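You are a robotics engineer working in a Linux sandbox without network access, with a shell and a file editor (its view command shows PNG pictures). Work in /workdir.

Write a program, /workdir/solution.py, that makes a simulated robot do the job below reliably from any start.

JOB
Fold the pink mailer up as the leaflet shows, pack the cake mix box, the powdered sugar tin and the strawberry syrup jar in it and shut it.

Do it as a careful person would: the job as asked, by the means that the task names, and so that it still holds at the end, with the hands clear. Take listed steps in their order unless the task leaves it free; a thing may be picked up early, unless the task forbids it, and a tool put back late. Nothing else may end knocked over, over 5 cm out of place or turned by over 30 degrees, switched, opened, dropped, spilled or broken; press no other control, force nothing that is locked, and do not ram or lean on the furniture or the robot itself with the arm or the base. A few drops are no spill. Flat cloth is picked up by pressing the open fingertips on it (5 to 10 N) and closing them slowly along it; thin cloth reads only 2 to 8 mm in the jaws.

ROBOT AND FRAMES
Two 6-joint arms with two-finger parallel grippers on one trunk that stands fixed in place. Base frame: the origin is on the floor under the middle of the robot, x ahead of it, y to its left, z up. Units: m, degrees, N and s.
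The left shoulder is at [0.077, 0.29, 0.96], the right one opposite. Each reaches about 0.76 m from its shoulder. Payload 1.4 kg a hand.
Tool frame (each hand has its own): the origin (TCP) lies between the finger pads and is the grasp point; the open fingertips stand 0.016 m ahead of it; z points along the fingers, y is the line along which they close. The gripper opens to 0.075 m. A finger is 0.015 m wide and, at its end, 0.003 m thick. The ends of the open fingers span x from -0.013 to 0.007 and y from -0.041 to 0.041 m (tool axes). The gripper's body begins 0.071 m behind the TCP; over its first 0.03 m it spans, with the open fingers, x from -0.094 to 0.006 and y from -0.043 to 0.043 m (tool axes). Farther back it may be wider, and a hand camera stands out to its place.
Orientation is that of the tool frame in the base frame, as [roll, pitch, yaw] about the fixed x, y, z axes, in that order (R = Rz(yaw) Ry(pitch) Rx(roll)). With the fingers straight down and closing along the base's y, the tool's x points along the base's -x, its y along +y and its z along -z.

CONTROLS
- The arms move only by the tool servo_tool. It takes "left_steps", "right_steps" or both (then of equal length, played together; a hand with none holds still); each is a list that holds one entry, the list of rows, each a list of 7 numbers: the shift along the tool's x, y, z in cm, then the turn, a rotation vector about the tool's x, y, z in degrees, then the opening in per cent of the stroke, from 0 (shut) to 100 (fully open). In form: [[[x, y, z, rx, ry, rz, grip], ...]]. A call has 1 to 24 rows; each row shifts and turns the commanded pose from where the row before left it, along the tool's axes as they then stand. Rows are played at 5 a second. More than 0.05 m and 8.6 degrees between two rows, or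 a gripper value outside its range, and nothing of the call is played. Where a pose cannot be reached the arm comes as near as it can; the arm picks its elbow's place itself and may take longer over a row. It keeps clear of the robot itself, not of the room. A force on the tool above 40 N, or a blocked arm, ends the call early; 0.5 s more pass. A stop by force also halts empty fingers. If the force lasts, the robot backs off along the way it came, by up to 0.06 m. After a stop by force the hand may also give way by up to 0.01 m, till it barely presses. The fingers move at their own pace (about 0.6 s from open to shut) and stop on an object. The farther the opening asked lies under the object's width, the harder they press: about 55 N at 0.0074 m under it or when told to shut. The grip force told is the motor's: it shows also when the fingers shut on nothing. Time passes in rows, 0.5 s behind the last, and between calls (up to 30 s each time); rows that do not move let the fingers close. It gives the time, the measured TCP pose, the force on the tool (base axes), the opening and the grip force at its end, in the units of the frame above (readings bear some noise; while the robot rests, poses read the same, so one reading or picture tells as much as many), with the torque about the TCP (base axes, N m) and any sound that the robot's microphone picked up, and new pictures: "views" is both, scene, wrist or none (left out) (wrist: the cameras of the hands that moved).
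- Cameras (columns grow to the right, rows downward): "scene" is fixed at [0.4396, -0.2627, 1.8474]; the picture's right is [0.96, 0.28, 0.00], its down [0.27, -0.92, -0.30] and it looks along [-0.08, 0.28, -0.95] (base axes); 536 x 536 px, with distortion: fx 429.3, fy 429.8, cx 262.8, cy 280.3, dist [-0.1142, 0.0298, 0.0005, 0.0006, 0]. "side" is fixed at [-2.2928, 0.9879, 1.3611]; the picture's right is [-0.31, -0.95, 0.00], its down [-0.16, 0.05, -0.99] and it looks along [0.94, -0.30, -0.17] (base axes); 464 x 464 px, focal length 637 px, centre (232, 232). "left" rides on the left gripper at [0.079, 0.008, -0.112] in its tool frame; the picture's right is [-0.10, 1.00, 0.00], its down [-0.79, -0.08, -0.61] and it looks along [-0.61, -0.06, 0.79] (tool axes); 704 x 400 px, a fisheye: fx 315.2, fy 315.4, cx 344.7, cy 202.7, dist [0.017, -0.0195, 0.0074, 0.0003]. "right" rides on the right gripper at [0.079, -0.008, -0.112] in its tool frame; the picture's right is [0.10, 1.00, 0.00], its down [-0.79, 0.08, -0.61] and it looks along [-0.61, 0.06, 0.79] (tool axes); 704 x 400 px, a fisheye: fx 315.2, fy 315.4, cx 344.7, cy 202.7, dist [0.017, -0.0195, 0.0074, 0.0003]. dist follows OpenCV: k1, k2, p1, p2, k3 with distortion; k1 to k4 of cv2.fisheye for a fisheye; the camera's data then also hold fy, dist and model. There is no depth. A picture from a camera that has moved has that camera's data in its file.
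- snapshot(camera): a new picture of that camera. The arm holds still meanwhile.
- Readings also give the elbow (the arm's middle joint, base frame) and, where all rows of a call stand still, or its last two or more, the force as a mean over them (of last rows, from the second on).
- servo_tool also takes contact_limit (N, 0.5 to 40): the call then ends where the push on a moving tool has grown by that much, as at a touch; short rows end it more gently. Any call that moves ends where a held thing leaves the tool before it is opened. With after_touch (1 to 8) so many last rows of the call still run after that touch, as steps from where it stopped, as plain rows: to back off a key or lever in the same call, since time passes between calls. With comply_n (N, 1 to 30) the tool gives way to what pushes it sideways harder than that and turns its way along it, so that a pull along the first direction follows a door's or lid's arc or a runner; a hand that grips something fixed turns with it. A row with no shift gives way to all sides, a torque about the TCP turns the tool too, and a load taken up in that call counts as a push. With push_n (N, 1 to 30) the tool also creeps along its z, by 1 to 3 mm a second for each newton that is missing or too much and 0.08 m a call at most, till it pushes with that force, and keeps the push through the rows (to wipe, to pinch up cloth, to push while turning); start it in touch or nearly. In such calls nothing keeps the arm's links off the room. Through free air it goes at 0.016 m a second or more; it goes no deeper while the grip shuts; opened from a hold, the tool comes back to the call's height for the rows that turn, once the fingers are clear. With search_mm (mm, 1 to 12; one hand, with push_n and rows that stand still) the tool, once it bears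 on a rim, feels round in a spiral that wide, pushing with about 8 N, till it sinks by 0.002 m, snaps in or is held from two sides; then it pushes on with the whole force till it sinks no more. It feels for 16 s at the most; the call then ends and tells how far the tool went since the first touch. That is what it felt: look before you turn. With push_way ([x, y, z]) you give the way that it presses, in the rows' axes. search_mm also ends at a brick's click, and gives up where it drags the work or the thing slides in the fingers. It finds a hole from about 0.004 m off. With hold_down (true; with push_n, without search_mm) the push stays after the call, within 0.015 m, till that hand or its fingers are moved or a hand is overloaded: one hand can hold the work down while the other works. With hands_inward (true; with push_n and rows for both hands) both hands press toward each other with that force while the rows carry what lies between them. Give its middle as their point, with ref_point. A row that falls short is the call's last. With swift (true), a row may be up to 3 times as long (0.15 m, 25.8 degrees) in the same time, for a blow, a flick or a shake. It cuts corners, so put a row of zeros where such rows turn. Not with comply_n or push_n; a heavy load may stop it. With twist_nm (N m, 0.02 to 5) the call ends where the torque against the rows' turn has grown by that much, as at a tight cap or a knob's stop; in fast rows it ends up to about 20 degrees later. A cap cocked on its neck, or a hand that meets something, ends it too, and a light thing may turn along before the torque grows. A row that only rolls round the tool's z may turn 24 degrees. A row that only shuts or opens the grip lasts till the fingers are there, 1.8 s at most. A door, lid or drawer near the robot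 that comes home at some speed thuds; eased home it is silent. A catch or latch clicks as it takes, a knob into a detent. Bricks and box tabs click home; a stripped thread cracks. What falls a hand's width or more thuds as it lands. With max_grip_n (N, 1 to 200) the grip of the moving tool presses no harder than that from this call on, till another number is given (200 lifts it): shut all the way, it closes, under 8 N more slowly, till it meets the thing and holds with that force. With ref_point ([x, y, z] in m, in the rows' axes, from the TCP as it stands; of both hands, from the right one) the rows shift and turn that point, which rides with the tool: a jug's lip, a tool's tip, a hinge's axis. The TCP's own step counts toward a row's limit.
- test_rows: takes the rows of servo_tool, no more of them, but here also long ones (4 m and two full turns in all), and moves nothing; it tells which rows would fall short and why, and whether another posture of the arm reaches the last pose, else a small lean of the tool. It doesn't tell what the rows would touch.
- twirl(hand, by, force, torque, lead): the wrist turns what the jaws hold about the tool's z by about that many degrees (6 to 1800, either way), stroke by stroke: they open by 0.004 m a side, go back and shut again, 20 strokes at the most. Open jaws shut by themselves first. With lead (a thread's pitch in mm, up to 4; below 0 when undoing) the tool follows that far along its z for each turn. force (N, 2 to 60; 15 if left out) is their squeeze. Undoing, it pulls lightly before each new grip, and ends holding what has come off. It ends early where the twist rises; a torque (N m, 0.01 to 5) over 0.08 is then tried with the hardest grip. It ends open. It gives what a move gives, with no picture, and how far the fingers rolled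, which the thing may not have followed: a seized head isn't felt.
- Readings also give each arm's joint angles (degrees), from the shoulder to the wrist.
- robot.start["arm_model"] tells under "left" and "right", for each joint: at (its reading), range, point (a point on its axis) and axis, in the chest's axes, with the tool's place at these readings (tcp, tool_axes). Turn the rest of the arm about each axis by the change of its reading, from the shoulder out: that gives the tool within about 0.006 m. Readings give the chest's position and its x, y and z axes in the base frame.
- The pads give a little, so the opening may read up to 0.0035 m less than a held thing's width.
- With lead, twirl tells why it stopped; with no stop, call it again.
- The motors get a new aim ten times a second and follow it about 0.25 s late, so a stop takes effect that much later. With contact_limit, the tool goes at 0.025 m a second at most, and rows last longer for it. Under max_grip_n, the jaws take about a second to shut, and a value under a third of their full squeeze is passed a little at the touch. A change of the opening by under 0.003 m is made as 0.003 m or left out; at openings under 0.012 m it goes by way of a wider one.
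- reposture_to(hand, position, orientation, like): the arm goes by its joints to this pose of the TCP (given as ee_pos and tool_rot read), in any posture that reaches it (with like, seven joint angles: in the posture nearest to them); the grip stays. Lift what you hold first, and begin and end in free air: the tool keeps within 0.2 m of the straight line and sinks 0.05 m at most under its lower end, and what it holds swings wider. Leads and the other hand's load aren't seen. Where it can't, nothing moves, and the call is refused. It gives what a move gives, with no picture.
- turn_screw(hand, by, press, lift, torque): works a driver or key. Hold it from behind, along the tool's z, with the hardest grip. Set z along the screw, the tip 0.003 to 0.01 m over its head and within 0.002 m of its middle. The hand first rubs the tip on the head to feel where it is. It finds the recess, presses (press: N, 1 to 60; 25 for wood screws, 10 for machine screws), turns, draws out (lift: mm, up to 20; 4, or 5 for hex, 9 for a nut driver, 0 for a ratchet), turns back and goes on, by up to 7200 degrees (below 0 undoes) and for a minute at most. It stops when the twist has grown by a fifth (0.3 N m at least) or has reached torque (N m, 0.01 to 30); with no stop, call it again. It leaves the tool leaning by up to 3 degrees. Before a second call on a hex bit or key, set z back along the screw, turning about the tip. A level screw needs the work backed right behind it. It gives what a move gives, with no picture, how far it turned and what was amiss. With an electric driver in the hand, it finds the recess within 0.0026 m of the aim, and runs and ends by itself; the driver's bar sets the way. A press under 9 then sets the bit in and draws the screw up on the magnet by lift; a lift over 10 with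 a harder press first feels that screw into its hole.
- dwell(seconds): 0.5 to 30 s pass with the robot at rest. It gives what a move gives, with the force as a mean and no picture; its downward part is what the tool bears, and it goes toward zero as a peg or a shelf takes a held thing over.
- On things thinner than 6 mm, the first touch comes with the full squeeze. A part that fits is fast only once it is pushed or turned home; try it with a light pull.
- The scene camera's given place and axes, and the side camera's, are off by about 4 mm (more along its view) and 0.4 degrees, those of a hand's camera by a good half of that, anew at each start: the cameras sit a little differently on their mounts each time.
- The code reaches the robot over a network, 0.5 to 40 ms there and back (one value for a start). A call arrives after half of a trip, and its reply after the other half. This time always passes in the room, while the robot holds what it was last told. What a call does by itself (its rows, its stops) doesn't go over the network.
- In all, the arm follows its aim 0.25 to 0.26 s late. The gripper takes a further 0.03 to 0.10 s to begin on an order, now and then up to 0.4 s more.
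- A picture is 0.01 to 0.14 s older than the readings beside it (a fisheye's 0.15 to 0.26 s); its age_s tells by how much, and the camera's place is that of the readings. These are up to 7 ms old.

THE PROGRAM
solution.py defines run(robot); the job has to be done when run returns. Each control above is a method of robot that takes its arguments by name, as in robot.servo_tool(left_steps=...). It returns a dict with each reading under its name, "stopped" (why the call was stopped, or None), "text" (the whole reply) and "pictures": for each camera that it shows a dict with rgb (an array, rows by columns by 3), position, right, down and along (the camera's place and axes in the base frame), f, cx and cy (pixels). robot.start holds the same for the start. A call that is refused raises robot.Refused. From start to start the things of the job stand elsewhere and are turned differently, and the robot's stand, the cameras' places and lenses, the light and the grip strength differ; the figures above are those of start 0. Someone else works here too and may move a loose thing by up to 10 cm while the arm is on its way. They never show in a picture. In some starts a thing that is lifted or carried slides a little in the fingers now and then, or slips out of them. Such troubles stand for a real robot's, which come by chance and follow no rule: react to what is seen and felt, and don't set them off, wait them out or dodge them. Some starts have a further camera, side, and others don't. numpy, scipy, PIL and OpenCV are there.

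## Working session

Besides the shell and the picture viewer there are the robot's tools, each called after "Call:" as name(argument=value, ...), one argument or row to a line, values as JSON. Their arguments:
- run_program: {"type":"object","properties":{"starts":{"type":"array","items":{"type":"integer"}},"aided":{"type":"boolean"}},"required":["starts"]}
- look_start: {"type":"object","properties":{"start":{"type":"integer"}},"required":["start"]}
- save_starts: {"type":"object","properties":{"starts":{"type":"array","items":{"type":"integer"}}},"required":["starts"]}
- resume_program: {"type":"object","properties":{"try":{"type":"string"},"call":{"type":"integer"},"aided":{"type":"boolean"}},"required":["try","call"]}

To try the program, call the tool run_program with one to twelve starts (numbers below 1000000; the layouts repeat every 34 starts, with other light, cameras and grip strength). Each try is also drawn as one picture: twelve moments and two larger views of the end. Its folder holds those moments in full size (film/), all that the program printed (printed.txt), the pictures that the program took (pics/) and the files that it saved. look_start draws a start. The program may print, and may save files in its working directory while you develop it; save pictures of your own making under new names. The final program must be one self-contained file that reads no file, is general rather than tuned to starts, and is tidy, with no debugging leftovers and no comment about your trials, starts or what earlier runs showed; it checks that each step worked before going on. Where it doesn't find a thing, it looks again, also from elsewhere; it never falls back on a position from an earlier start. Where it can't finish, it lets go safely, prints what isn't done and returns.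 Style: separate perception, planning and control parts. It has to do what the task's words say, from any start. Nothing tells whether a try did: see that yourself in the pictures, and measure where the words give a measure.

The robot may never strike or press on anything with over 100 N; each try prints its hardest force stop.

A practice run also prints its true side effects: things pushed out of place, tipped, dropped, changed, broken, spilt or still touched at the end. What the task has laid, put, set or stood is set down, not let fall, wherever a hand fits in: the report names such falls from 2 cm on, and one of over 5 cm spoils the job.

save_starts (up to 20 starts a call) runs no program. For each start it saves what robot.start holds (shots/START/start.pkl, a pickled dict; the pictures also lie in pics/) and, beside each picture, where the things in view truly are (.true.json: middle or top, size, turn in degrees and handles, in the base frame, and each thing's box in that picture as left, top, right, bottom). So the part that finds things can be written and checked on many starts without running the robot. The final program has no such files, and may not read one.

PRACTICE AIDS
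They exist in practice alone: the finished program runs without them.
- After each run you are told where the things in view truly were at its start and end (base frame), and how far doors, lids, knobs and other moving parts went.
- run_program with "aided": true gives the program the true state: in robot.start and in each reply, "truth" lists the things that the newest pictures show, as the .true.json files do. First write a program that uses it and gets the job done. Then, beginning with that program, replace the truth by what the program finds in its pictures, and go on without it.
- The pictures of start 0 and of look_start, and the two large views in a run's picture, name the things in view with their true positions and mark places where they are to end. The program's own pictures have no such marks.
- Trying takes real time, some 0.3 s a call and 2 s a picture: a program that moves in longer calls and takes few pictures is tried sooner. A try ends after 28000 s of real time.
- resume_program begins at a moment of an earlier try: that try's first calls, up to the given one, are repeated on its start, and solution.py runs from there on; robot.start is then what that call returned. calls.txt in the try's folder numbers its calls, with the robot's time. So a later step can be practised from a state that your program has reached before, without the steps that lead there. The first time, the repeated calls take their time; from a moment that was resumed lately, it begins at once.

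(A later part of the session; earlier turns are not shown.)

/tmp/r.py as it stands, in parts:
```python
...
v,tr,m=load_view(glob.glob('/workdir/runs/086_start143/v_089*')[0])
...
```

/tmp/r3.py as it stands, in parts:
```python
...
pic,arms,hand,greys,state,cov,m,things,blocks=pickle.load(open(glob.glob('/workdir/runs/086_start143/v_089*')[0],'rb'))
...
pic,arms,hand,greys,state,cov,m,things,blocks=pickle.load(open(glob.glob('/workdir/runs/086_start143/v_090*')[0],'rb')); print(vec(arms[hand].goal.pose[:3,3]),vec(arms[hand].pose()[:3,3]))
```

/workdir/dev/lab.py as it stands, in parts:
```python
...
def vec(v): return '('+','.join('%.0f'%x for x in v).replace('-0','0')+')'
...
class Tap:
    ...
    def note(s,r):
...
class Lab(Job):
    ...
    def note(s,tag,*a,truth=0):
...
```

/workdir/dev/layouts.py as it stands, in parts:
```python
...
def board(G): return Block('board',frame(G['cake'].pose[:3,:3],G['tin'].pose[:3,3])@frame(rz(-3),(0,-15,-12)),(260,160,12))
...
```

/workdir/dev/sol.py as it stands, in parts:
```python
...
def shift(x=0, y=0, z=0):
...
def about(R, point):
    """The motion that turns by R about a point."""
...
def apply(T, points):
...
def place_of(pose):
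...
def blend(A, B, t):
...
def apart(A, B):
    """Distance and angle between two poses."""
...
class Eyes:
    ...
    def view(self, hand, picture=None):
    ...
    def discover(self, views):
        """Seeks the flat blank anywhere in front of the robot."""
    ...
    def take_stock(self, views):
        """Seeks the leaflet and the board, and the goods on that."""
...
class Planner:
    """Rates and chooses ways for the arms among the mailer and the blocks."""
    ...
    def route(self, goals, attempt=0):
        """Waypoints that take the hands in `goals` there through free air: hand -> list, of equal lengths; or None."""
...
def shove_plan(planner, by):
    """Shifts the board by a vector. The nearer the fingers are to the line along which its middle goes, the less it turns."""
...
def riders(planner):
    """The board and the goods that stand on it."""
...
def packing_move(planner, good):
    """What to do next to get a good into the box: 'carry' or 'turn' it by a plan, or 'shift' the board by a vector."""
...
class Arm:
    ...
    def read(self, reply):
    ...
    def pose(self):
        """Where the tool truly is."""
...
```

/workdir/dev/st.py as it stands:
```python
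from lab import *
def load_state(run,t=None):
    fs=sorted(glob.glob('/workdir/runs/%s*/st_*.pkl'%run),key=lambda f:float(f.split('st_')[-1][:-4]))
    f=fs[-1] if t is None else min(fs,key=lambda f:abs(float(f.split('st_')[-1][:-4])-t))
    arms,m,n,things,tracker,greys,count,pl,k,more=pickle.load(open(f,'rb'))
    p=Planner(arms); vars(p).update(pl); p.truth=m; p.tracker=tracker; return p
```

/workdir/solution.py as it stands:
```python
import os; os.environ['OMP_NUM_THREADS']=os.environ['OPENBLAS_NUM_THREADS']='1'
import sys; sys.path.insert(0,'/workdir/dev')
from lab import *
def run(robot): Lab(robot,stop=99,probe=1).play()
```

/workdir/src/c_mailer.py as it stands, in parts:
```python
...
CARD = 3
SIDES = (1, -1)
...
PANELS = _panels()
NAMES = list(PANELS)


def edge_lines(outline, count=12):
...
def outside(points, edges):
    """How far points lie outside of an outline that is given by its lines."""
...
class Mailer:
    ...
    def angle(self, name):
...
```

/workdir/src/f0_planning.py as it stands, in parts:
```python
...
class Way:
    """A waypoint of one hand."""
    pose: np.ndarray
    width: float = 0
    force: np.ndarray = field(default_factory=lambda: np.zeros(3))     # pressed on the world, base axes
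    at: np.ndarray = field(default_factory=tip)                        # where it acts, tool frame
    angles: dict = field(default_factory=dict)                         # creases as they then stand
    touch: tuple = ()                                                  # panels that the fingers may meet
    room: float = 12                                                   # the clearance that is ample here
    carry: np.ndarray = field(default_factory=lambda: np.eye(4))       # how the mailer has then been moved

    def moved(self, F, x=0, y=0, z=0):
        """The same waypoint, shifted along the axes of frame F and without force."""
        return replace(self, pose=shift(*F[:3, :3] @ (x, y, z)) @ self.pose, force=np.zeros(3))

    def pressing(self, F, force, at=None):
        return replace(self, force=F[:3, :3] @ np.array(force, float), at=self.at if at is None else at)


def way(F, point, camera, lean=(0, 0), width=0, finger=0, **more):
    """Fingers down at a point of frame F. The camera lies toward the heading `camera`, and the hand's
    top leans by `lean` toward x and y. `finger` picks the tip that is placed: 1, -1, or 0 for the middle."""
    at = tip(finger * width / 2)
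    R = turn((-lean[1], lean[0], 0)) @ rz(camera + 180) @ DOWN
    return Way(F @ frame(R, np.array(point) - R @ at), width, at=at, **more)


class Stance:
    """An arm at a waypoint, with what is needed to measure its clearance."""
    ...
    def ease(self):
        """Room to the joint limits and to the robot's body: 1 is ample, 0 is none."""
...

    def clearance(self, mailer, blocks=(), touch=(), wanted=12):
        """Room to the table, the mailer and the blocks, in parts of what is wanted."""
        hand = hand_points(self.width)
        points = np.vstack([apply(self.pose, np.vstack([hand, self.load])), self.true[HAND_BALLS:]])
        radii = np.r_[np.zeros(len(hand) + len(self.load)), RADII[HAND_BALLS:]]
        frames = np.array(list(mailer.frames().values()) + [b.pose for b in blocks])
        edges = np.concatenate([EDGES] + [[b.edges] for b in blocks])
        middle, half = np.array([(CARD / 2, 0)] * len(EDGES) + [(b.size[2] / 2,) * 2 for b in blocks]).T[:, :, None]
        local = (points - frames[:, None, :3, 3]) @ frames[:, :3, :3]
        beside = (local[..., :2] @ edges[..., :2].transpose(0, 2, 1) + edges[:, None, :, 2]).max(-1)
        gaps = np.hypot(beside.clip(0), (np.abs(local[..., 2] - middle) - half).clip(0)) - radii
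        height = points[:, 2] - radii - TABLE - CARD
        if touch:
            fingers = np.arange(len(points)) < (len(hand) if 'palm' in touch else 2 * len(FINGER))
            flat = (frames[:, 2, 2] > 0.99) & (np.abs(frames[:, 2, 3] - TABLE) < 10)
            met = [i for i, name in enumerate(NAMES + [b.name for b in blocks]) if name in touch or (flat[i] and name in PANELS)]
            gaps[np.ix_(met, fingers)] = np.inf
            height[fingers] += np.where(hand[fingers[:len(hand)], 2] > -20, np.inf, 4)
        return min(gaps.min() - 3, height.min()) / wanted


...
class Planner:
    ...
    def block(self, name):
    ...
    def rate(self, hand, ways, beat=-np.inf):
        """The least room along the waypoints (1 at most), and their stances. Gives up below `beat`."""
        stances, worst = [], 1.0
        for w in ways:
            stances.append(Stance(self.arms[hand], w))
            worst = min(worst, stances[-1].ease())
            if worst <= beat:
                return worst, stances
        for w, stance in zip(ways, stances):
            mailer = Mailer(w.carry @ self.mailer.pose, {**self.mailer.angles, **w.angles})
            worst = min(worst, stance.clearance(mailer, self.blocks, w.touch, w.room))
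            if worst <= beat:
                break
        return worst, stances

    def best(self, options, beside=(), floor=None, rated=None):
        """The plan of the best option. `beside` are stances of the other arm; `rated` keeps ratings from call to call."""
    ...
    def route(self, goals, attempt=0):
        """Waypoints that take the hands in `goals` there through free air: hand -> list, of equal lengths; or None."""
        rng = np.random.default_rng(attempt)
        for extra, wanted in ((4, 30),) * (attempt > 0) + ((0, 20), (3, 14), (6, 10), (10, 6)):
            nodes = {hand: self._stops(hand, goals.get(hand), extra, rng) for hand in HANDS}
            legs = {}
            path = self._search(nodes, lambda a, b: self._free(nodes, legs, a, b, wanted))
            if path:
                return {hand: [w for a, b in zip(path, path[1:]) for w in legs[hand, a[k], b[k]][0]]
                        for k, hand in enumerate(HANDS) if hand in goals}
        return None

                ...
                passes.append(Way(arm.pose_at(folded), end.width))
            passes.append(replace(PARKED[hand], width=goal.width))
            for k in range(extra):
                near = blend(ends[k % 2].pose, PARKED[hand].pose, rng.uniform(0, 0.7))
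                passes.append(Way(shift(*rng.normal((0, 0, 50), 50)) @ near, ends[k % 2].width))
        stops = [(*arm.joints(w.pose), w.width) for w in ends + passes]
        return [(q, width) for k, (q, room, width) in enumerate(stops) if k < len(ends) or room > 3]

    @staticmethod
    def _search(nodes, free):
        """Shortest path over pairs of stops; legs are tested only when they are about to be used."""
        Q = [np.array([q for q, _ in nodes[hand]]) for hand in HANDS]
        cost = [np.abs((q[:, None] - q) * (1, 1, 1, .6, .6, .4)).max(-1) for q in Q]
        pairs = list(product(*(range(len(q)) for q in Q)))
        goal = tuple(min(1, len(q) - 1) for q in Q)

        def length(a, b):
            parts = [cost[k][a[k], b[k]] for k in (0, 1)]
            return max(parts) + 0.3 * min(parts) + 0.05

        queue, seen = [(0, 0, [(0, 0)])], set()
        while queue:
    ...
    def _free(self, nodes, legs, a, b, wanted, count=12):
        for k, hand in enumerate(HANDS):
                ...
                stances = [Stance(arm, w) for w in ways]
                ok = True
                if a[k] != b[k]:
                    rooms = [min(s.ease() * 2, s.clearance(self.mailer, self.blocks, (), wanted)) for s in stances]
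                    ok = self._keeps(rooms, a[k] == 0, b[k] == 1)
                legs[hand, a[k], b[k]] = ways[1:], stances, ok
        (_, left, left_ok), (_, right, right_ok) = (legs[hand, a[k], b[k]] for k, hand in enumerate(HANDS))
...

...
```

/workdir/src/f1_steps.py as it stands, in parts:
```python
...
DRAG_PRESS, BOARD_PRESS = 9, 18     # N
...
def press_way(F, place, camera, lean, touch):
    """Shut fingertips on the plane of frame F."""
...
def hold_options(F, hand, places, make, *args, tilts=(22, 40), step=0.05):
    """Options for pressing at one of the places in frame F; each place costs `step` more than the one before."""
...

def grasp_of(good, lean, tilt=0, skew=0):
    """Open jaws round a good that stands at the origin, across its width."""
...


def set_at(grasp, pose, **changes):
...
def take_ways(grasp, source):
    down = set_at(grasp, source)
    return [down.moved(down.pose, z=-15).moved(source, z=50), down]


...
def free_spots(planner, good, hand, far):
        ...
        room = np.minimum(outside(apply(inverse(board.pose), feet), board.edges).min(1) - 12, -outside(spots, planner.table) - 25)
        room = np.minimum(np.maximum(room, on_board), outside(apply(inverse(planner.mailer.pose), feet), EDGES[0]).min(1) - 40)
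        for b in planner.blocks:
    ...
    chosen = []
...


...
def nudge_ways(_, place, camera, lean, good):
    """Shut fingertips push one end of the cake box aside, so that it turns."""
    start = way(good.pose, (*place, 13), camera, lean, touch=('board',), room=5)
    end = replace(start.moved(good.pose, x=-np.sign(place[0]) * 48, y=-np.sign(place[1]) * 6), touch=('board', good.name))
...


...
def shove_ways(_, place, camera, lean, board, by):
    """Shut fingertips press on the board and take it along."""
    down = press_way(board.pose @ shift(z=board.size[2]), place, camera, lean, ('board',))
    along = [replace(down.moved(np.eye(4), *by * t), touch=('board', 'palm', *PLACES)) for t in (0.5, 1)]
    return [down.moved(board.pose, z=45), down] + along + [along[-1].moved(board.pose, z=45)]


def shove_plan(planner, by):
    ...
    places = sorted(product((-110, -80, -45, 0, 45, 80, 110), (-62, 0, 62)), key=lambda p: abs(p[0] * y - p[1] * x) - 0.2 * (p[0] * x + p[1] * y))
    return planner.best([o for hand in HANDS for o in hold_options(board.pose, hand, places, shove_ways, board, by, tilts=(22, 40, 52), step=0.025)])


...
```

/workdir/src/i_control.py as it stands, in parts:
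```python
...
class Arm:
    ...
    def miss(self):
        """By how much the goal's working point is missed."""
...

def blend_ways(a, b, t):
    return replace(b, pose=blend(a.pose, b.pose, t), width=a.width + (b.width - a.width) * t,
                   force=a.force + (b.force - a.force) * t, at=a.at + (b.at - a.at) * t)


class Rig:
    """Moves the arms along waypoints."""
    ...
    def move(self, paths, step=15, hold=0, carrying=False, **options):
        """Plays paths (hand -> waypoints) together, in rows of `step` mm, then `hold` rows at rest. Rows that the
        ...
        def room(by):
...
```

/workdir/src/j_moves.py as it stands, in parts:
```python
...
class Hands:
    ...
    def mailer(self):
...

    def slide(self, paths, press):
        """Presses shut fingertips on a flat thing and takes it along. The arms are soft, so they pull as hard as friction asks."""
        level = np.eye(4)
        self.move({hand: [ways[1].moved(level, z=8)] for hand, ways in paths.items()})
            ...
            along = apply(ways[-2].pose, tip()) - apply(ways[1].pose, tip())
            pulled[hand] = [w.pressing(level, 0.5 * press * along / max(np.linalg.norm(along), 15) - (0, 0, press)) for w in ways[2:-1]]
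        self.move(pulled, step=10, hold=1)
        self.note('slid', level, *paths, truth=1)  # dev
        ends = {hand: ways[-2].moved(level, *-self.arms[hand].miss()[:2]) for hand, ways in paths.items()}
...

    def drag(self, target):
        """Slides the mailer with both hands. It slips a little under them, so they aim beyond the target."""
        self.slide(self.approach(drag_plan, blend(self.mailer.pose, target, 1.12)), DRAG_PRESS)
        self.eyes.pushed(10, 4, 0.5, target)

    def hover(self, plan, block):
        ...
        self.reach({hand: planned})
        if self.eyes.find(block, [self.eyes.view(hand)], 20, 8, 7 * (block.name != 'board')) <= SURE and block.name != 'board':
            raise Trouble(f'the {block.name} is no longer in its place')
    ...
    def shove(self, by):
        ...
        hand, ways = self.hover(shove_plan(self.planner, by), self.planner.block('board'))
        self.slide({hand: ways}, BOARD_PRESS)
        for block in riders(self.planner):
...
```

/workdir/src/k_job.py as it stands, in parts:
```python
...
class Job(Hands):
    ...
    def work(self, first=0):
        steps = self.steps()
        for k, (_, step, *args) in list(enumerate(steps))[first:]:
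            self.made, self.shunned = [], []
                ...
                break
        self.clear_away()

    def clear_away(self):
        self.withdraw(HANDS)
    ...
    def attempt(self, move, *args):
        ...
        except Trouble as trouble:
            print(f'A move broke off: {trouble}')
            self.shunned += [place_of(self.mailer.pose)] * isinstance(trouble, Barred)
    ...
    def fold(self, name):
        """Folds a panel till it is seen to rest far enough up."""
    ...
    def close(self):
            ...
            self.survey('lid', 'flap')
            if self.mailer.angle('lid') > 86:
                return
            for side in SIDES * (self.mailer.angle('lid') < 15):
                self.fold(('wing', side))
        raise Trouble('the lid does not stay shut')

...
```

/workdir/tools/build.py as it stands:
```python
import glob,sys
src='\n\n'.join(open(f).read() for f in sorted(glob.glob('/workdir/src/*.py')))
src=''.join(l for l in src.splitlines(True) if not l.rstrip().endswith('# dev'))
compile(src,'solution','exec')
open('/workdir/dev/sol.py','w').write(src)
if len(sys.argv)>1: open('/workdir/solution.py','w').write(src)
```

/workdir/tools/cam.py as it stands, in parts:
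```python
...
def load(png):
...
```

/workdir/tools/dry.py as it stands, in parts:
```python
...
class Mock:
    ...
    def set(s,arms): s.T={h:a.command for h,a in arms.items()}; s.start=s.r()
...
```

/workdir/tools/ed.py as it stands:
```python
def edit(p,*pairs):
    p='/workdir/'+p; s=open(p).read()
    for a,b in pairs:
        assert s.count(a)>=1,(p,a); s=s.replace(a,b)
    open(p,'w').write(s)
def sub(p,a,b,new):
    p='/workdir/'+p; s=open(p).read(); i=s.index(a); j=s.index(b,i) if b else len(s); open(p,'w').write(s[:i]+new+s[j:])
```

```bash
cd /workdir && cp -r src /tmp/src_086 && grep -h -A3 "shove[LR]" runs/08[346]_*/log.txt | grep slid | cut -c1-60 | tr '\n' ';'; grep -n "BOARD_PRESS\|DRAG_PRESS" src/f1_steps.py; sed -n 74,92p src/f1_steps.py; PYTHONPATH=tools python3 - <<'E'
from ed import *
edit('src/f0_planning.py',
("""    room: float = 12                                                   # the clearance that is ample here
""","""    room: float = 12                                                   # the clearance that is ample here
    shy: float = 0                                                     # how much more is kept to the open lid
"""),
("""    def clearance(self, mailer, blocks=(), touch=(), wanted=12):
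        \"\"\"Room to the table, the mailer and the blocks, in parts of what is wanted.\"\"\"""",
"""    def clearance(self, mailer, blocks=(), touch=(), wanted=12, shy=0):
        \"\"\"Room to the table, the mailer and the blocks, in parts of what is wanted. An upright lid counts as `shy` mm thicker.\"\"\""""),
("""        height = points[:, 2] - radii - TABLE - CARD
""","""        gaps[LID_PANELS] -= shy * (mailer.angle('back') > 45)
        height = points[:, 2] - radii - TABLE - CARD
"""),
("stance.clearance(mailer, self.blocks, w.touch, w.room))","stance.clearance(mailer, self.blocks, w.touch, w.room, w.shy))"),
("""        for extra, wanted in ((4, 30),) * (attempt > 0) + ((0, 20), (3, 14), (6, 10), (10, 6)):""",
"""        for extra, wanted in ((0, 20), (4, 14)) if attempt == 0 else ((4, 25), (4, 14), (6, 10), (10, 6)):"""),
("""                ok = True
                if a[k] != b[k]:
                    rooms = [min(s.ease() * 2, s.clearance(self.mailer, self.blocks, (), wanted)) for s in stances]
                    ok = self._keeps(rooms, a[k] == 0, b[k] == 1)
""","""                ends = a[k] == 0, b[k] == 1
                ok = a[k] == b[k] or (self._keeps([2 * s.ease() for s in stances], *ends) and self._clear(arm, ways, ends, wanted))
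"""),
("""    @staticmethod
    def _keeps(rooms, from_start, to_goal):
        \"\"\"Whether a leg keeps its room; next to the route's ends it may have as little as they have.\"\"\"
        needed = np.ones(len(rooms))
        fade = np.linspace(0, 1.5, len(rooms))
""","""    def _clear(self, arm, ways, ends, wanted):
        \"\"\"Whether an arm keeps off the things on a leg, which is tried at short intervals.\"\"\"
        length = sum(apart(a.pose, b.pose) @ np.array([1, 2]) for a, b in zip(ways, ways[1:]))
        parts = np.linspace(0, 1, 2 + int(length / 450))[1:]
        ways = ways[:1] + [blend_ways(a, b, t) for a, b in zip(ways, ways[1:]) for t in parts]
        rooms = [Stance(arm, w).clearance(self.mailer, self.blocks, (), wanted, 0.6 * wanted) for w in ways]
        return self._keeps(rooms, *ends, max(1.5, length / 110))

    @staticmethod
    def _keeps(rooms, from_start, to_goal, gain=1.5):
        \"\"\"Whether a leg keeps its room. At the route's ends it may have as little as they have; it has to `gain` so much over its length.\"\"\"
        needed = np.ones(len(rooms))
        fade = np.linspace(0, gain, len(rooms))
"""),
("""def way(F, point""","""def blend_ways(a, b, t):
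    return replace(b, pose=blend(a.pose, b.pose, t), width=a.width + (b.width - a.width) * t,
                   force=a.force + (b.force - a.force) * t, at=a.at + (b.at - a.at) * t)


def way(F, point"""))
edit('src/i_control.py',
("""def blend_ways(a, b, t):
    return replace(b, pose=blend(a.pose, b.pose, t), width=a.width + (b.width - a.width) * t,
                   force=a.force + (b.force - a.force) * t, at=a.at + (b.at - a.at) * t)


""",""))
edit('src/c_mailer.py',("NAMES = list(PANELS)\n","NAMES = list(PANELS)\nLID_PANELS = [NAMES.index(name) for name in ('lid', 'flap', ('wing', 1), ('wing', -1))]\n"))
edit('src/f1_steps.py',
("    down = set_at(grasp, source)\n","    down = set_at(grasp, source, shy=SHY)\n"),
("def grasp_of(good","SHY = 16        # a light touch on the open lid would tip the box over\n\n\ndef grasp_of(good"),
("touch=('board',), room=5)","touch=('board',), room=5, shy=SHY)"),
("    down = press_way(board.pose @ shift(z=board.size[2]), place, camera, lean, ('board',))\n","    down = replace(press_way(board.pose @ shift(z=board.size[2]), place, camera, lean, ('board',)), shy=SHY)\n"),
("""    return planner.best([o for hand in HANDS for o in hold_options(board.pose, hand, places, shove_ways""",
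"""    places = [p for p in places if outside(apply(board.pose, (*p, 0)) + by, planner.table) < 15]
    return planner.best([o for hand in HANDS for o in hold_options(board.pose, hand, places, shove_ways"""),
("EDGES[0]).min(1) - 40)","EDGES[0]).min(1) - 50)"))
edit('src/j_moves.py',
("""    def slide(self, paths, press):
        \"\"\"Presses shut fingertips on a flat thing and takes it along. The arms are soft, so they pull as hard as friction asks.\"\"\"
""","""    def slide(self, paths, press, pull):
        \"\"\"Presses shut fingertips on a flat thing and takes it along. The arms are soft, so they have to
        `pull` as hard as friction asks; a single hand pulls on, a little harder each time, till it is there.\"\"\"
"""),
("w.pressing(level, 0.5 * press * along","w.pressing(level, pull * along"),
("""        self.note('slid', level""","""        for hand in paths if len(paths) == 1 else ():
            self.catch_up(hand, 0.7 * press)
        self.note('slid', level"""),
("""    def drag(self, target):""","""    def catch_up(self, hand, most):
        \"\"\"Adds to a hand's sideways force, up to `most` N, till it has reached its goal.\"\"\"
        arm = self.arms[hand]
        for _ in range(8):
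            lag = arm.miss() * (1, 1, 0)
            force = arm.goal.force + lag / max(np.linalg.norm(lag) / 2.5, 13)
            if np.linalg.norm(lag) < 9 or np.linalg.norm(force[:2]) > most or abs(arm.miss()[2]) > 15:
                return
            self.move({hand: [replace(arm.goal, force=force)]}, hold=1)

    def drag(self, target):"""),
("1.12)), DRAG_PRESS)","1.12)), DRAG_PRESS, 0.5 * DRAG_PRESS)"),
("self.slide({hand: ways}, BOARD_PRESS)","self.slide({hand: ways}, BOARD_PRESS, 0.1 * BOARD_PRESS)"),
("""        \"\"\"Goes to where a one-handed move on a thing begins, and looks whether it still stands there. Gives the hand and its waypoints.\"\"\"""",
"""        \"\"\"Goes to where a one-handed move on a thing begins, and looks whether it still stands there,
        which shut jaws may hide. Gives the hand and its waypoints.\"\"\""""),
("<= SURE and block.name != 'board':","<= SURE and planned[0].width:"),
)
edit('src/k_job.py',
("""            if self.mailer.angle('lid') > 86:
                return
            for side in SIDES * (self.mailer.angle('lid') < 15):
                self.fold(('wing', side))
""","""            if self.mailer.angle('lid') > 77:
                return
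            if self.mailer.angle('lid') < 15:
                for side in SIDES:
                    self.fold(('wing', side))
"""))
E
grep -n "\* (.*[<>]" src/*.py | grep "\] \*\|) \* (" | cut -c1-170; cat tools/packs.py
```

```text
     slid  R e(-1,-36,-2) F(1,4,12) w0 | ;     slid  R e(-24,-6,-12) F(6,2,18) w0 | ;     slid  R e(-64,-10,-11) F(6,0,17) w0 | ;     slid  R e(-2,-37,-5) F(1,5,12) w0 | ;     slid  L e(-39,-1,-17) F(-14,-4,22) w0 | ;     slid  L e(12,11,-6) F(-6,0,13) w0 | ;     slid  R e(-31,-6,-14) F(6,2,19) w0 | ;     slid  R e(15,10,-8) F(-4,-4,11) w0 | ;     slid  R e(-7,2,-24) F(10,4,11) w0 | ;     slid  R e(-32,-4,-16) F(6,1,18) w0 | ;     slid  R e(14,-25,-3) F(-5,4,15) w0 | ;     slid  R e(-26,28,-8) F(-2,-6,17) w0 | ;     slid  R e(-28,-18,-8) F(5,5,21) w0 | ;     slid  R e(-20,0,-7) F(7,0,20) w0 | ;     slid  R e(1,-8,-12) F(-5,1,13) w0 | ;     slid  R e(-28,-8,-8) F(6,3,21) w0 | ;     slid  L e(12,10,-2) F(-7,0,15) w0 | ;     slid  R e(-101,-24,-32) F(1,1,0) w0 | ;10:DRAG_PRESS, BOARD_PRESS = 9, 18     # N
513:    over, down = hold_ways(mailer, place, camera, lean, DRAG_PRESS, [])
def press_way(F, place, camera, lean, touch):
    """Shut fingertips on the plane of frame F."""
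    return way(F, (*place, 4 * sin(np.hypot(*lean))), camera, lean, touch=touch)


def hold_ways(mailer, place, camera, lean, press, states):
    """Shut fingertips that press on the card while the creases pass through `states`."""
    down = press_way(mailer.pose @ shift(z=CARD), place, camera, lean, ('base', ('outer', 1), ('outer', -1)))
    return [down.moved(mailer.pose, z=45), down.pressing(mailer.pose, (0, 0, -press))] + [replace(down, angles=s) for s in states]


def hold_options(F, hand, places, make, *args, tilts=(22, 40), step=0.05):
    """Options for pressing at one of the places in frame F; each place costs `step` more than the one before."""
    toward = np.degrees(np.arctan2(*apply(inverse(F), MOUNT[hand])[1::-1]))
    leans = [(0, 0)] + list(product(tilts, (0, 35, -35, 70, -70, 105, -105)))
    return [Option(0.004 * tilt + step * k, hand, make, place, toward + camera, (tilt * cos(toward + side), tilt * sin(toward + side)), *args)
            for (k, place), (tilt, side), camera in product(enumerate(places), leans, (0, 50, -50, 95, -95))
            if tilt < 30 or abs(wrap(side - camera)) <= 125]

src/b_robot.py:81:    borne = 9.8 * np.array([1.25, .97, .4, .7]) * (np.arange(4) >= np.array([0, 0, 1, 2, 3, 3])[:, None])
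src/e_eyes.py:19:        greys += [view.grey] * (len(greys) <= 4)
src/f1_steps.py:192:        rise.append(w.pressing(M, np.array([0, min(ahead / 8, 3), -6]) * (t > 0), apply(inverse(w.pose) @ w.carry @ M, (side * 90, 5, 0))))
src/f1_steps.py:234:        return w.pressing(E, np.array([0, 1.4, 1.3 * cos(wall + 20)]) * (wall > 0))
src/f1_steps.py:345:            poses.append(frame(turns[k], spots[k] + (0, 0, board.size[2] * (on_board[k] > 0))))
src/f1_steps.py:433:        angles = {name: a, 'lid': mailer.angle('lid') + 7 * cos(a) * (a > first)}
"""packs.py STARTS: stands and packing moves for each layout, offline"""
import sys; sys.path.insert(0,'/workdir/dev')
from layouts import *
L=pickle.load(open('/workdir/dev/leaflets.pkl','rb'))
def shove(p,by):
    pl=shove_plan(p,by); print(' SHOVE%s%.1f'%(vec(by[:2]),pl.value),end='')
    for b in riders(p): b.pose=shift(*by)@b.pose
for s in map(int,sys.argv[1:]):
    m,G=layout(s); p=fake(0,0,0); p.mailer=Mailer(m.pose); p.blocks=[LEAFLET.at(L[s]),board(G),*G.values()]; t=time.time(); home=p.block('board').pose
    p.table=ConvexHull(np.vstack([blank_points(m)]+[b.corners() for b in p.blocks])[:,:2]).equations; print(s,vec(place_of(m.pose)),end=' ')
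    for stage,A in [('inner',{('inner',k):18 for k in SIDES}),('front',{'front':87,**{('front ear',k):-25 for k in SIDES}}),('back ear',{('back ear',k):87 for k in SIDES}),('front ear',{('front ear',k):87 for k in SIDES}),('crank',None),('box',BOX)]:
        T=choose_stand(p,stage); n=0; worst=99
        if T is not None:
            by=clearing_shift(p,T)
            if by is not None: shove(p,by)
            while max(np.divide(apart(p.mailer.pose,T),(7,2.2)))>1 and n<7:
                N=next_stop(p,T); worst=min(worst,margins(p,np.linspace(place_of(p.mailer.pose),place_of(N),8)).min()); p.mailer=replace(p.mailer,pose=N); n+=1
            oh=outside(apply(T,np.array(list(product((-1,1),(-1,1),[0])))*(110,70,0)),p.table).max()
            print(' '+stage[:2]+stage[-1]+'%sx%d'%(vec(place_of(T)),n)+' m%.0f'%worst*int(worst<10)+' oh%.0f'%oh*int(oh>5),end='')
        v=stage_value(p,stage,-.6)
        if v<STAGES[stage][0]-.1: print(' %s=%.2f'%(stage[:2]+stage[-1],v),end='')
        k=crank_side(p.mailer); p.mailer=p.mailer.bent(A or {**BOX,('outer',k):0,('rim',k):0,('inner',k):18})
    for g in sorted(G.values(),key=lambda g:min(np.linalg.norm(g.pose[:3,3]-MOUNT[h]) for h in HANDS)):
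        print(' |'+g.name[0],end='')
        for _ in range(5):
            mv,a=packing_move(p,g)
            if mv=='shift': shove(p,a); continue
            if not a.options: print(' NONE',end=''); break
            op=a.options[0]; print(' %s%s%.1f'%(op.make.__name__[0].upper(),op.hand[0],a.value),end='')
            if op.make is pack_ways: break
            if mv=='turn': f,e=np.sign(op.args[0]); g.pose=g.pose@about(rz(f*e*27),(0,-e*25,0))
            else: g.pose=op.args[3]
        g.packed=shift(*PLACES[g.name][0],3); g.pose=p.mailer.pose@g.packed
    by=(home-p.block('board').pose)[:3,3]
    if np.linalg.norm(by)>25: shove(p,by)
    print(' %.0fs'%(time.time()-t),flush=True)
```

```bash
cd /workdir && sed -i 's/BOARD_PRESS, 0.1 \* BOARD_PRESS)/BOARD_PRESS, 0.17 * BOARD_PRESS)/' src/j_moves.py && cat > /tmp/r4.py <<'E'
import os; os.environ['OMP_NUM_THREADS']=os.environ['OPENBLAS_NUM_THREADS']='1'
import sys; sys.path[:0]=['/workdir/dev','/workdir/tools']
from st import *
for run in sys.argv[1:]:
    out=[];t0=time.time()
    vs=sorted(glob.glob('/workdir/runs/%s/v_*.pkl'%run),key=os.path.getmtime)
    for f in sorted(glob.glob('/workdir/runs/%s/st_*.pkl'%run),key=lambda f:float(f.split('st_')[-1][:-4]))[2:]:
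        arms,m,n,things,tracker,greys,count,pl,k,more=pickle.load(open(f,'rb')); p=Planner(arms); vars(p).update(pl)
        nx=[v for v in vs if int(v.split('v_')[-1][:3])==count+1]
        if not nx: continue
        a2=pickle.load(open(nx[0],'rb'))[1]
        goals={h:a2[h].goal for h in HANDS if h!=p.keeper and max(apart(a2[h].goal.pose,arms[h].goal.pose))>1}
        if not goals: continue
        idle={h:PARKED[h] for h in HANDS if h!=p.keeper and not arms[h].holding}
        for a in range(5):
            r=p.route({**idle,**goals} if a%2 else goals,a)
            if r: break
        out.append('%d:%s'%(k,(str(a)+'/%d'%(len(next(iter(r.values())))//12)) if r else 'NONE'))
    print(run,*out,'%.0fs'%(time.time()-t0),flush=True)
E
(timeout 100 python3 /tmp/r4.py 086_start138 086_start141 086_start147 086_start144 086_start149 > /tmp/o1 2>&1 &) ; export OMP_NUM_THREADS=1 OPENBLAS_NUM_THREADS=1; python3 /tmp/r3.py | head -3; cat > /tmp/r5.py <<'E'
import os; os.environ['OMP_NUM_THREADS']=os.environ['OPENBLAS_NUM_THREADS']='1'
import sys; sys.path[:0]=['/workdir/dev','/workdir/tools']
from st import *
for run in sys.argv[1:]:
    for f in sorted(glob.glob('/workdir/runs/%s/st_*.pkl'%run),key=lambda f:float(f.split('st_')[-1][:-4])):
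        arms,m,n,things,tracker,greys,count,pl,k,more=pickle.load(open(f,'rb'))
        if k==11: break
    p=Planner(arms); vars(p).update(pl); t=time.time(); print(run[-3:],vec(place_of(p.mailer.pose)),end='')
    for g in sorted([p.block(x.name) for x in GOODS],key=lambda g:min(np.linalg.norm(g.pose[:3,3]-MOUNT[h]) for h in HANDS)):
        print(' |'+g.name[0],end='')
        for _ in range(5):
            mv,a=packing_move(p,g)
            if mv=='shift':
                print(' SHOVE%s%.1f'%(vec(a[:2]),shove_plan(p,a).value),end='')
                for b in riders(p): b.pose=shift(*a)@b.pose
                continue
            if not a.options: print(' NONE',end=''); break
            op=a.options[0]; print(' %s%s%.1f'%(op.make.__name__[0].upper(),op.hand[0],a.value),end='')
            if op.make is pack_ways: break
            if mv=='turn': f,e=np.sign(op.args[0]); g.pose=g.pose@about(rz(f*e*27),(0,-e*25,0))
            else: g.pose=op.args[3]
        g.packed=shift(*PLACES[g.name][0],3); g.pose=p.mailer.pose@g.packed
    print(' %.0fs'%(time.time()-t),flush=True)
E
timeout 100 python3 /tmp/r5.py 086_start149 086_start150 086_start142 086_start141 086_start140 086_start138 086_start139 086_start146 086_start144; cat /tmp/o1
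```

```text
143 36
   [36, 40, 45, 50, 54, 59, 63, 68, 72, 77, 81, 85, 93, 109, 91, 68, 49, 48, 63, 91, 115, 135, 153, 176, 173, 156, 138, 122, 107, 93, 82, 72, 62, 50, 38, 25]
   ['(653,-281,843)', '(647,-281,857)', '(640,-280,870)', '(632,-280,883)', '(543,-167,933)', '(422,-102,971)', '(294,-91,992)', '(183,-129,996)', '(224,-74,980)', '(265,-18,955)', '(308,36,921)', '(350,87,882)']
149 (380,132,-90) |c SHOVE(-42,-15)0.3 SHOVE(-34,-29)0.6 Fr1.0 Pr0.9 |t Pr1.0 |j Fr0.9 Pr1.0 19s
150 (382,129,-81) |j Pr1.0 |t Pr1.0 |c Nr0.4 Nr0.6 Fr0.6 Pr1.0 3s
142 (375,95,-88) |j Pr1.0 |t Pr1.0 |c Fr0.4 Pr1.0 5s
141 (380,126,-90) |c Pr0.9 |t Pr1.0 |j SHOVE(-42,-15)0.9 Fr0.9 Pr1.0 2s
140 (374,32,-90) |c Pr1.0 |j Fr0.9 Pl1.0 |t Pr1.0 0s
138 (414,118,-91) |c SHOVE(-45,0)0.9 Pr0.4 |j Fr0.9 Pr1.0 |t Pr1.0 2s
139 (381,-43,-90) |c Pr1.0 |t Pr1.0 |j Fr0.9 Pl1.0 0s
146 (380,95,-87) |c Pr1.0 |t Pr1.0 |j Fr0.9 Pr1.0 0s
144 (379,62,-90) |c Pr0.9 |t Pr1.0 |j Fr0.8 Pr0.9 1s
086_start138 2:0/1 3:0/1 3:0/1 4:0/1 4:0/1 4:0/1 5:0/1 5:0/1 6:0/1 7:0/1 8:0/1 9:0/1 10:0/1 10:0/1 10:0/1 11:0/2 11:0/2 11:0/1 11:0/2 12:0/1 12:0/2 12:0/2 13:0/3 13:0/1 14:0/3 15:0/1 15:0/2 16:1/2 17:0/1 19s
086_start141 1:0/1 1:0/1 2:0/1 3:0/1 3:0/1 3:0/1 3:0/1 3:0/1 4:0/1 4:0/1 4:0/1 5:0/1 5:0/1 6:0/1 6:0/1 7:0/1 8:0/1 9:0/2 10:0/1 10:0/1 10:0/1 11:0/2 11:0/2 12:0/3 12:0/1 13:0/2 13:0/1 13:0/1 14:0/2 15:0/2 16:0/2 6s
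086_start147 2:0/1 3:0/1 3:0/1 4:0/1 4:0/1 4:0/1 5:0/1 5:0/1 6:0/1 6:0/1 7:0/1 8:0/1 8:0/1 9:0/1 10:0/1 10:0/1 10:0/1 11:0/3 11:0/2 12:0/1 12:0/1 13:0/1 13:0/1 14:0/2 15:0/3 16:0/2 7s
```

```bash
cd /workdir && PYTHONPATH=tools python3 - <<'E'
from ed import *
edit('src/k_job.py',
("for k, (_, step, *args) in list(enumerate(steps))[first:]:","for k, (title, step, *args) in list(enumerate(steps))[first:]:"),
("""                break
        self.clear_away()
""","""                break
            print(f"{self.rig.reply['t']:.0f} s: done with {title}", *[move.__name__ for move in self.made], sep=', ')
        self.clear_away()
"""),
("print(f'A move broke off: {trouble}')","print(f\"{self.rig.reply['t']:.0f} s: {move.__name__} broke off: {trouble}\")"))
E
python3 tools/build.py X && sed -n 1,40p solution.py && python3 -m pyflakes solution.py 2>&1 | head; grep -n "note\|trace\|truth\|open(" solution.py | head; cat tools/dry.py | head -40; python3 - <<'E'
import ast,re
s=open('/workdir/solution.py').read(); t=ast.parse(s)
names=[n.name for n in ast.walk(t) if isinstance(n,(ast.FunctionDef,ast.ClassDef))]+[x.id for n in t.body if isinstance(n,ast.Assign) for g in n.targets for x in ast.walk(g) if isinstance(x,ast.Name)]+[a.asname or a.name for n in t.body if isinstance(n,(ast.Import,ast.ImportFrom)) for a in n.names]
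print([n for n in set(names) if len(re.findall(r'\b'+n+r'\b',s))<2])
E
```

```text
"""Fold the pink mailer as its leaflet shows, pack the three goods in it and shut it.

Parts: geometry, models of robot and mailer, perception, planning, control, the steps of the job.
Lengths are in millimetres and angles in degrees, except for joint angles (radians).
"""
import re
from copy import copy, deepcopy
from dataclasses import dataclass, field, replace
from heapq import heappop, heappush
from itertools import product

import cv2
import numpy as np
from scipy.spatial import ConvexHull
from scipy.spatial.distance import cdist
from scipy.spatial.transform import Rotation


class Trouble(Exception):
    """A step could not be done as planned."""


# ---------------------------------------------------------------------------------------------
# Geometry
# ---------------------------------------------------------------------------------------------

def cos(a):
    return np.cos(np.radians(a))


def sin(a):
    return np.sin(np.radians(a))


def wrap(a):
    return (a + 180) % 360 - 180


def rx(a):
    c, s = cos(a), sin(a)
python3.13: No module named pyflakes
114:    c = (np.trace(A[:3, :3].T @ B[:3, :3]) - 1) / 2
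931:        """Seeks a thing round where it was; if the views show it, it is noted there. Gives the quality,
2006:    """One arm: its readings, what it was last told, and the errors between readings and truth."""
"""dry run of solution.py on an ideal robot: dry.py TIME_OF_RESUME"""
import sys,os; sys.path[:0]=['/workdir/dev','/workdir']; os.makedirs('/tmp/dry',exist_ok=True); os.chdir('/tmp/dry')
from lab import *
class Mock:
    mock=1
    class Refused(Exception): pass
    def __init__(s): s.T={h:PARKED[h].pose for h in HANDS}; s.w={h:0 for h in HANDS}; s.t=float(sys.argv[1]); s.start=s.r()
    def set(s,arms): s.T={h:a.command for h,a in arms.items()}; s.start=s.r()
    def r(s):
        r={'t':s.t,'stopped':None,'text':'','pictures':{}}
        for h,T in s.T.items(): r.update({h+'_tool_rot':Rotation.from_matrix(T[:3,:3]).as_euler('xyz',degrees=True),h+'_ee_pos':T[:3,3]/1000,h+'_force':[0,0,0],h+'_grip_force':50,h+'_gripper_width':s.w[h]})
        return r
    def snapshot(s,**k): return s.r()
    def servo_tool(s,**k):
        for h in HANDS:
            for row in k.get(h+'_steps',[[]])[0]:
                s.T[h]=s.T[h]@frame(turn(row[3:6]),np.array(row[:3])*10); s.w[h]=row[6]*.00075 if row[6] or k.get('max_grip_n',200)>13 else .064
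                n=len(k[h+'_steps'][0])
        s.t+=.5+.2*n; return s.r()
Rig.settle=lambda *a,**k:None
import solution; m=Mock(); solution.run(m); print('t',m.t)
['run']
```

```bash
cd /workdir && env | grep -i thread; nproc; python3 - <<'E'
import symtable,builtins
s=open('/workdir/solution.py').read(); g={}; exec(compile(s,'s','exec'),g)
def walk(t):
    for x in t.get_symbols():
        if x.is_global() and x.is_referenced() and x.get_name() not in g and not hasattr(builtins,x.get_name()): print('UNDEF',t.get_name(),x.get_name())
    for c in t.get_children(): walk(c)
walk(symtable.symtable(s,'s','exec'))
import pickle,time,glob
st=pickle.load(open('shots/5/start.pkl','rb'))
class R: start=st; Refused=Exception
j=g['Job'](g['Rig'](R)); t=time.time(); c=time.process_time()
vs=[j.eyes.view(h,st['pictures'][h]) for h in g['HANDS']]; print(j.eyes.discover(vs)); j.eyes.take_stock(vs); print(time.time()-t,time.process_time()-c,[b.name for b in j.planner.blocks])
E
cp solution.py /tmp/sol_087.py; cp -r src /tmp/src_087
```

```text
2
UNDEF top s
UNDEF top x
UNDEF top y
UNDEF top z
UNDEF top r
UNDEF top name
UNDEF top p
UNDEF top lines
UNDEF top hand
UNDEF top a
True
1.8696537017822266 2.1694232399999995 ['leaflet']
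```

Call:
run_program(
  starts=[186,188,189,190,191,192,196,197,199,201,202,203],
  aided=false,
)

```text
start 186: the program ran to its end; ended at 876 s after 891 calls; force stops 0; side effects: none; picture: runs/087_start186/film.png
truly, at the start (base frame, m): pink mailer middle [0.349, 0.125, 0.741], turned -63.0 degrees; cake mix box middle [0.541, -0.138, 0.766], turned 56.0 degrees; pink mailer inside top [0.353, 0.127, 0.743], turned -63.0 degrees; powdered sugar tin middle [0.604, -0.204, 0.766], turned 41.0 degrees; strawberry syrup jar middle [0.688, -0.231, 0.773], turned 53.0 degrees; pink mailer right front ear middle [0.321, -0.042, 0.741], turned to -0.0 degrees (shut 90.0, open 0.0); pink mailer right inner wall middle [0.452, -0.074, 0.741], turned to 0.0 degrees (shut 90.0, open 0.0); pink mailer front wall middle [0.258, 0.078, 0.741], turned to 0.0 degrees (shut 90.0, open 0.0); pink mailer right wall top middle [0.434, -0.039, 0.741], turned to 0.0 degrees (shut 90.0, open 0.0); pink mailer left outer wall middle [0.283, 0.254, 0.741], turned to 0.0 degrees (shut 90.0, open 0.0); pink mailer right outer wall middle [0.416, -0.004, 0.741], turned to 0.0 degrees (shut 90.0, open 0.0); pink mailer left front ear middle [0.197, 0.199, 0.741], turned to -0.0 degrees (shut 90.0, open 0.0); pink mailer back wall middle [0.441, 0.172, 0.741], turned to -0.0 degrees (shut 90.0, open 0.0); pink mailer left wall top middle [0.265, 0.289, 0.741], turned to 0.0 degrees (shut 90.0, open 0.0); pink mailer left back ear middle [0.378, 0.292, 0.741], turned to 0.0 degrees (shut 90.0, open 0.0); pink mailer right back ear middle [0.502, 0.052, 0.741], turned to 0.0 degrees (shut 90.0, open 0.0)
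truly, at the end (base frame, m): pink mailer middle [0.386, 0.095, 0.741], turned -88.0 degrees; cake mix box middle [0.389, 0.125, 0.757], turned 3.0 degrees; pink mailer inside top [0.39, 0.095, 0.743], turned -88.0 degrees; powdered sugar tin middle [0.415, 0.059, 0.757], turned -8.0 degrees; strawberry syrup jar middle [0.36, 0.053, 0.764], turned 83.0 degrees; pink mailer left wall top middle [0.383, 0.2, 0.815], turned to 81.4 degrees (shut 90.0, open 0.0); pink mailer left front ear middle [0.346, 0.199, 0.777], turned to 89.6 degrees (shut 90.0, open 0.0); pink mailer left outer wall middle [0.383, 0.204, 0.778], turned to 89.7 degrees (shut 90.0, open 0.0); pink mailer left lid wing middle [0.384, 0.193, 0.785], turned to 89.2 degrees (shut 90.0, open 0.0); pink mailer left inner wall middle [0.383, 0.197, 0.78], turned to 98.0 degrees (shut 90.0, open 0.0); pink mailer lid middle [0.386, 0.095, 0.812], turned to 91.0 degrees (shut 90.0, open 0.0); pink mailer front wall middle [0.319, 0.093, 0.778], turned to 89.3 degrees (shut 90.0, open 0.0); pink mailer tuck flap middle [0.322, 0.093, 0.777], turned to 88.7 degrees (shut 90.0, open 0.0); pink mailer back wall middle [0.452, 0.097, 0.778], turned to 91.0 degrees (shut 90.0, open 0.0); dish towel middle [0.094, 0.727, 0.769], its own corners [[0.218, 0.745, 0.741], [0.069, 0.699, 0.741], [-0.003, 0.611, 0.747], [0.17, 0.791, 0.786]], 16% lying open; pink mailer right wall top middle [0.389, -0.01, 0.815], turned to 78.9 degrees (shut 90.0, open 0.0)
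truly, parts that move: pink mailer right front ear turns from 90 (shut) to 0 (open) degrees: -0 at the start, -66.4 to 171.4 on the way, 89.6 at the end; pink mailer right inner wall turns from 90 (shut) to 0 (open) degrees: 0 at the start, 0 to 110 on the way, 100.4 at the end; pink mailer front wall turns from 90 (shut) to 0 (open) degrees: 0 at the start, 0 to 159.3 on the way, 89.3 at the end; pink mailer right wall top turns from 90 (shut) to 0 (open) degrees: 0 at the start, -0.4 to 90.7 on the way, 78.9 at the end; pink mailer left outer wall turns from 90 (shut) to 0 (open) degrees: 0 at the start, 0 to 90.3 on the way, 89.7 at the end; pink mailer right outer wall turns from 90 (shut) to 0 (open) degrees: 0 at the start, 0 to 90.4 on the way, 89.7 at the end; pink mailer left front ear turns from 90 (shut) to 0 (open) degrees: -0 at the start, -66.4 to 167.4 on the way, 89.6 at the end; pink mailer back wall turns from 90 (shut) to 0 (open) degrees: -0 at the start, -0.1 to 92 on the way, 91 at the end
50 s: done with finding the things
78 s: done with creasing a side, pinch_lift
107 s: done with creasing a side, pinch_lift
188 s: done with raising the front wall, pinch_lift, scoop
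260 s: done with folding a back ear in, carry, pinch_lift, scoop
308 s: done with folding a back ear in, pinch_lift, scoop
372 s: done with folding a front ear in, carry, front_ear
398 s: done with folding a front ear in, front_ear
432 s: done with raising the back wall, crank
485 s: done with rolling a side in, roll
574 s: done with rolling a side in, take_over, carry, back_ear, roll
610 s: done with packing the goods, transfer
649 s: done with packing the goods, transfer
713 s: done with packing the goods, transfer, transfer
761 s: done with folding a wing, wing
801 s: done with folding a wing, wing
871 s: done with shutting the lid, shut
871 s: done with putting the board back

start 188: the program ran to its end; ended at 823 s after 823 calls; force stops 0; side effects: none; picture: runs/087_start188/film.png
truly, at the start (base frame, m): pink mailer middle [0.355, 0.195, 0.741], turned -121.0 degrees; cake mix box middle [0.533, -0.245, 0.766], turned -105.0 degrees; pink mailer inside top [0.358, 0.193, 0.743], turned -121.0 degrees; powdered sugar tin middle [0.452, -0.203, 0.766], turned -120.0 degrees; strawberry syrup jar middle [0.364, -0.205, 0.773], turned -108.0 degrees; pink mailer right outer wall middle [0.281, 0.07, 0.741], turned to 0.0 degrees (shut 90.0, open 0.0); pink mailer right wall top middle [0.261, 0.036, 0.741], turned to 0.0 degrees (shut 90.0, open 0.0); pink mailer right back ear middle [0.374, 0.027, 0.741], turned to 0.0 degrees (shut 90.0, open 0.0); pink mailer right inner wall middle [0.241, 0.002, 0.741], turned to 0.0 degrees (shut 90.0, open 0.0); pink mailer right front ear middle [0.198, 0.13, 0.741], turned to -0.0 degrees (shut 90.0, open 0.0); pink mailer back wall middle [0.444, 0.142, 0.741], turned to -0.0 degrees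 (shut 90.0, open 0.0); pink mailer front wall middle [0.266, 0.247, 0.741], turned to 0.0 degrees (shut 90.0, open 0.0); pink mailer right lid wing middle [0.468, -0.017, 0.741], turned to 0.0 degrees (shut 90.0, open 0.0); small goods board middle [0.452, -0.219, 0.746], turned -108.0 degrees; pink mailer lid middle [0.531, 0.09, 0.741], turned to 0.0 degrees (shut 90.0, open 0.0); pink mailer left outer wall middle [0.429, 0.319, 0.741], turned to 0.0 degrees (shut 90.0, open 0.0)
truly, at the end (base frame, m): pink mailer middle [0.37, 0.095, 0.741], turned -86.0 degrees; cake mix box middle [0.372, 0.121, 0.757], turned -175.0 degrees; pink mailer inside top [0.374, 0.096, 0.743], turned -86.0 degrees; powdered sugar tin middle [0.396, 0.061, 0.757], turned 175.0 degrees; strawberry syrup jar middle [0.34, 0.056, 0.764], turned -173.0 degrees; pink mailer left wall top middle [0.364, 0.2, 0.814], turned to 93.7 degrees (shut 90.0, open 0.0); pink mailer left front ear middle [0.327, 0.198, 0.777], turned to 89.6 degrees (shut 90.0, open 0.0); pink mailer left outer wall middle [0.364, 0.204, 0.778], turned to 89.6 degrees (shut 90.0, open 0.0); pink mailer left lid wing middle [0.365, 0.192, 0.785], turned to 90.0 degrees (shut 90.0, open 0.0); pink mailer left inner wall middle [0.364, 0.197, 0.778], turned to 85.8 degrees (shut 90.0, open 0.0); pink mailer left back ear middle [0.399, 0.203, 0.776], turned to 89.6 degrees (shut 90.0, open 0.0); small goods board middle [0.452, -0.219, 0.746], turned -108.0 degrees; pink mailer lid middle [0.371, 0.095, 0.812], turned to 91.0 degrees (shut 90.0, open 0.0); pink mailer front wall middle [0.304, 0.091, 0.778], turned to 89.3 degrees (shut 90.0, open 0.0); pink mailer tuck flap middle [0.307, 0.091, 0.777], turned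 to 88.7 degrees (shut 90.0, open 0.0); pink mailer back wall middle [0.436, 0.1, 0.778], turned to 91.0 degrees (shut 90.0, open 0.0)
truly, parts that move: pink mailer right outer wall turns from 90 (shut) to 0 (open) degrees: 0 at the start, 0 to 90.4 on the way, 89.7 at the end; pink mailer right wall top turns from 90 (shut) to 0 (open) degrees: 0 at the start, -0.2 to 82.4 on the way, 80.1 at the end; pink mailer right back ear turns from 90 (shut) to 0 (open) degrees: 0 at the start, 0 to 171.2 on the way, 89.6 at the end; pink mailer right inner wall turns from 90 (shut) to 0 (open) degrees: 0 at the start, 0 to 128.7 on the way, 99.2 at the end; pink mailer right front ear turns from 90 (shut) to 0 (open) degrees: -0 at the start, -44.8 to 172 on the way, 89.6 at the end; pink mailer back wall turns from 90 (shut) to 0 (open) degrees: -0 at the start, -0 to 92 on the way, 91 at the end; pink mailer front wall turns from 90 (shut) to 0 (open) degrees: 0 at the start, 0 to 155.9 on the way, 89.3 at the end; pink mailer right lid wing turns from 90 (shut) to 0 (open) degrees: 0 at the start, 0 to 169.6 on the way, 89.2 at the end
49 s: done with finding the things
78 s: done with creasing a side, pinch_lift
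106 s: done with creasing a side, pinch_lift
183 s: done with raising the front wall, pinch_lift, scoop
267 s: done with folding a back ear in, pinch_lift, carry, scoop
313 s: done with folding a back ear in, pinch_lift, scoop
369 s: done with folding a front ear in, carry, front_ear
397 s: done with folding a front ear in, front_ear
428 s: done with raising the back wall, crank
471 s: done with rolling a side in, roll
554 s: done with rolling a side in, take_over, carry, back_ear, roll
592 s: done with packing the goods, transfer
623 s: done with packing the goods, transfer
658 s: done with packing the goods, transfer
707 s: done with folding a wing, wing
749 s: done with folding a wing, wing
818 s: done with shutting the lid, shut
818 s: done with putting the board back

start 189: the program ran to its end; ended at 1091 s after 1085 calls; force stops 0; side effects: none; picture: runs/087_start189/film.png
truly, at the start (base frame, m): pink mailer middle [0.376, 0.181, 0.741], turned -23.0 degrees; cake mix box middle [0.696, -0.214, 0.766], turned 168.0 degrees; pink mailer inside top [0.378, 0.184, 0.743], turned -23.0 degrees; powdered sugar tin middle [0.733, -0.131, 0.766], turned 153.0 degrees; strawberry syrup jar middle [0.725, -0.043, 0.773], turned 165.0 degrees; pink mailer back wall middle [0.416, 0.276, 0.741], turned to -0.0 degrees (shut 90.0, open 0.0); pink mailer front wall middle [0.337, 0.086, 0.741], turned to 0.0 degrees (shut 90.0, open 0.0); pink mailer left outer wall middle [0.243, 0.237, 0.741], turned to 0.0 degrees (shut 90.0, open 0.0); pink mailer left back ear middle [0.291, 0.327, 0.741], turned to 0.0 degrees (shut 90.0, open 0.0); pink mailer right outer wall middle [0.51, 0.125, 0.741], turned to 0.0 degrees (shut 90.0,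 open 0.0); pink mailer left wall top middle [0.206, 0.252, 0.741], turned to 0.0 degrees (shut 90.0, open 0.0); pink mailer left front ear middle [0.212, 0.139, 0.741], turned to -0.0 degrees (shut 90.0, open 0.0); pink mailer right back ear middle [0.54, 0.222, 0.741], turned to 0.0 degrees (shut 90.0, open 0.0); pink mailer lid middle [0.456, 0.369, 0.741], turned to 0.0 degrees (shut 90.0, open 0.0); pink mailer right front ear middle [0.461, 0.035, 0.741], turned to -0.0 degrees (shut 90.0, open 0.0); pink mailer right wall top middle [0.547, 0.109, 0.741], turned to 0.0 degrees (shut 90.0, open 0.0)
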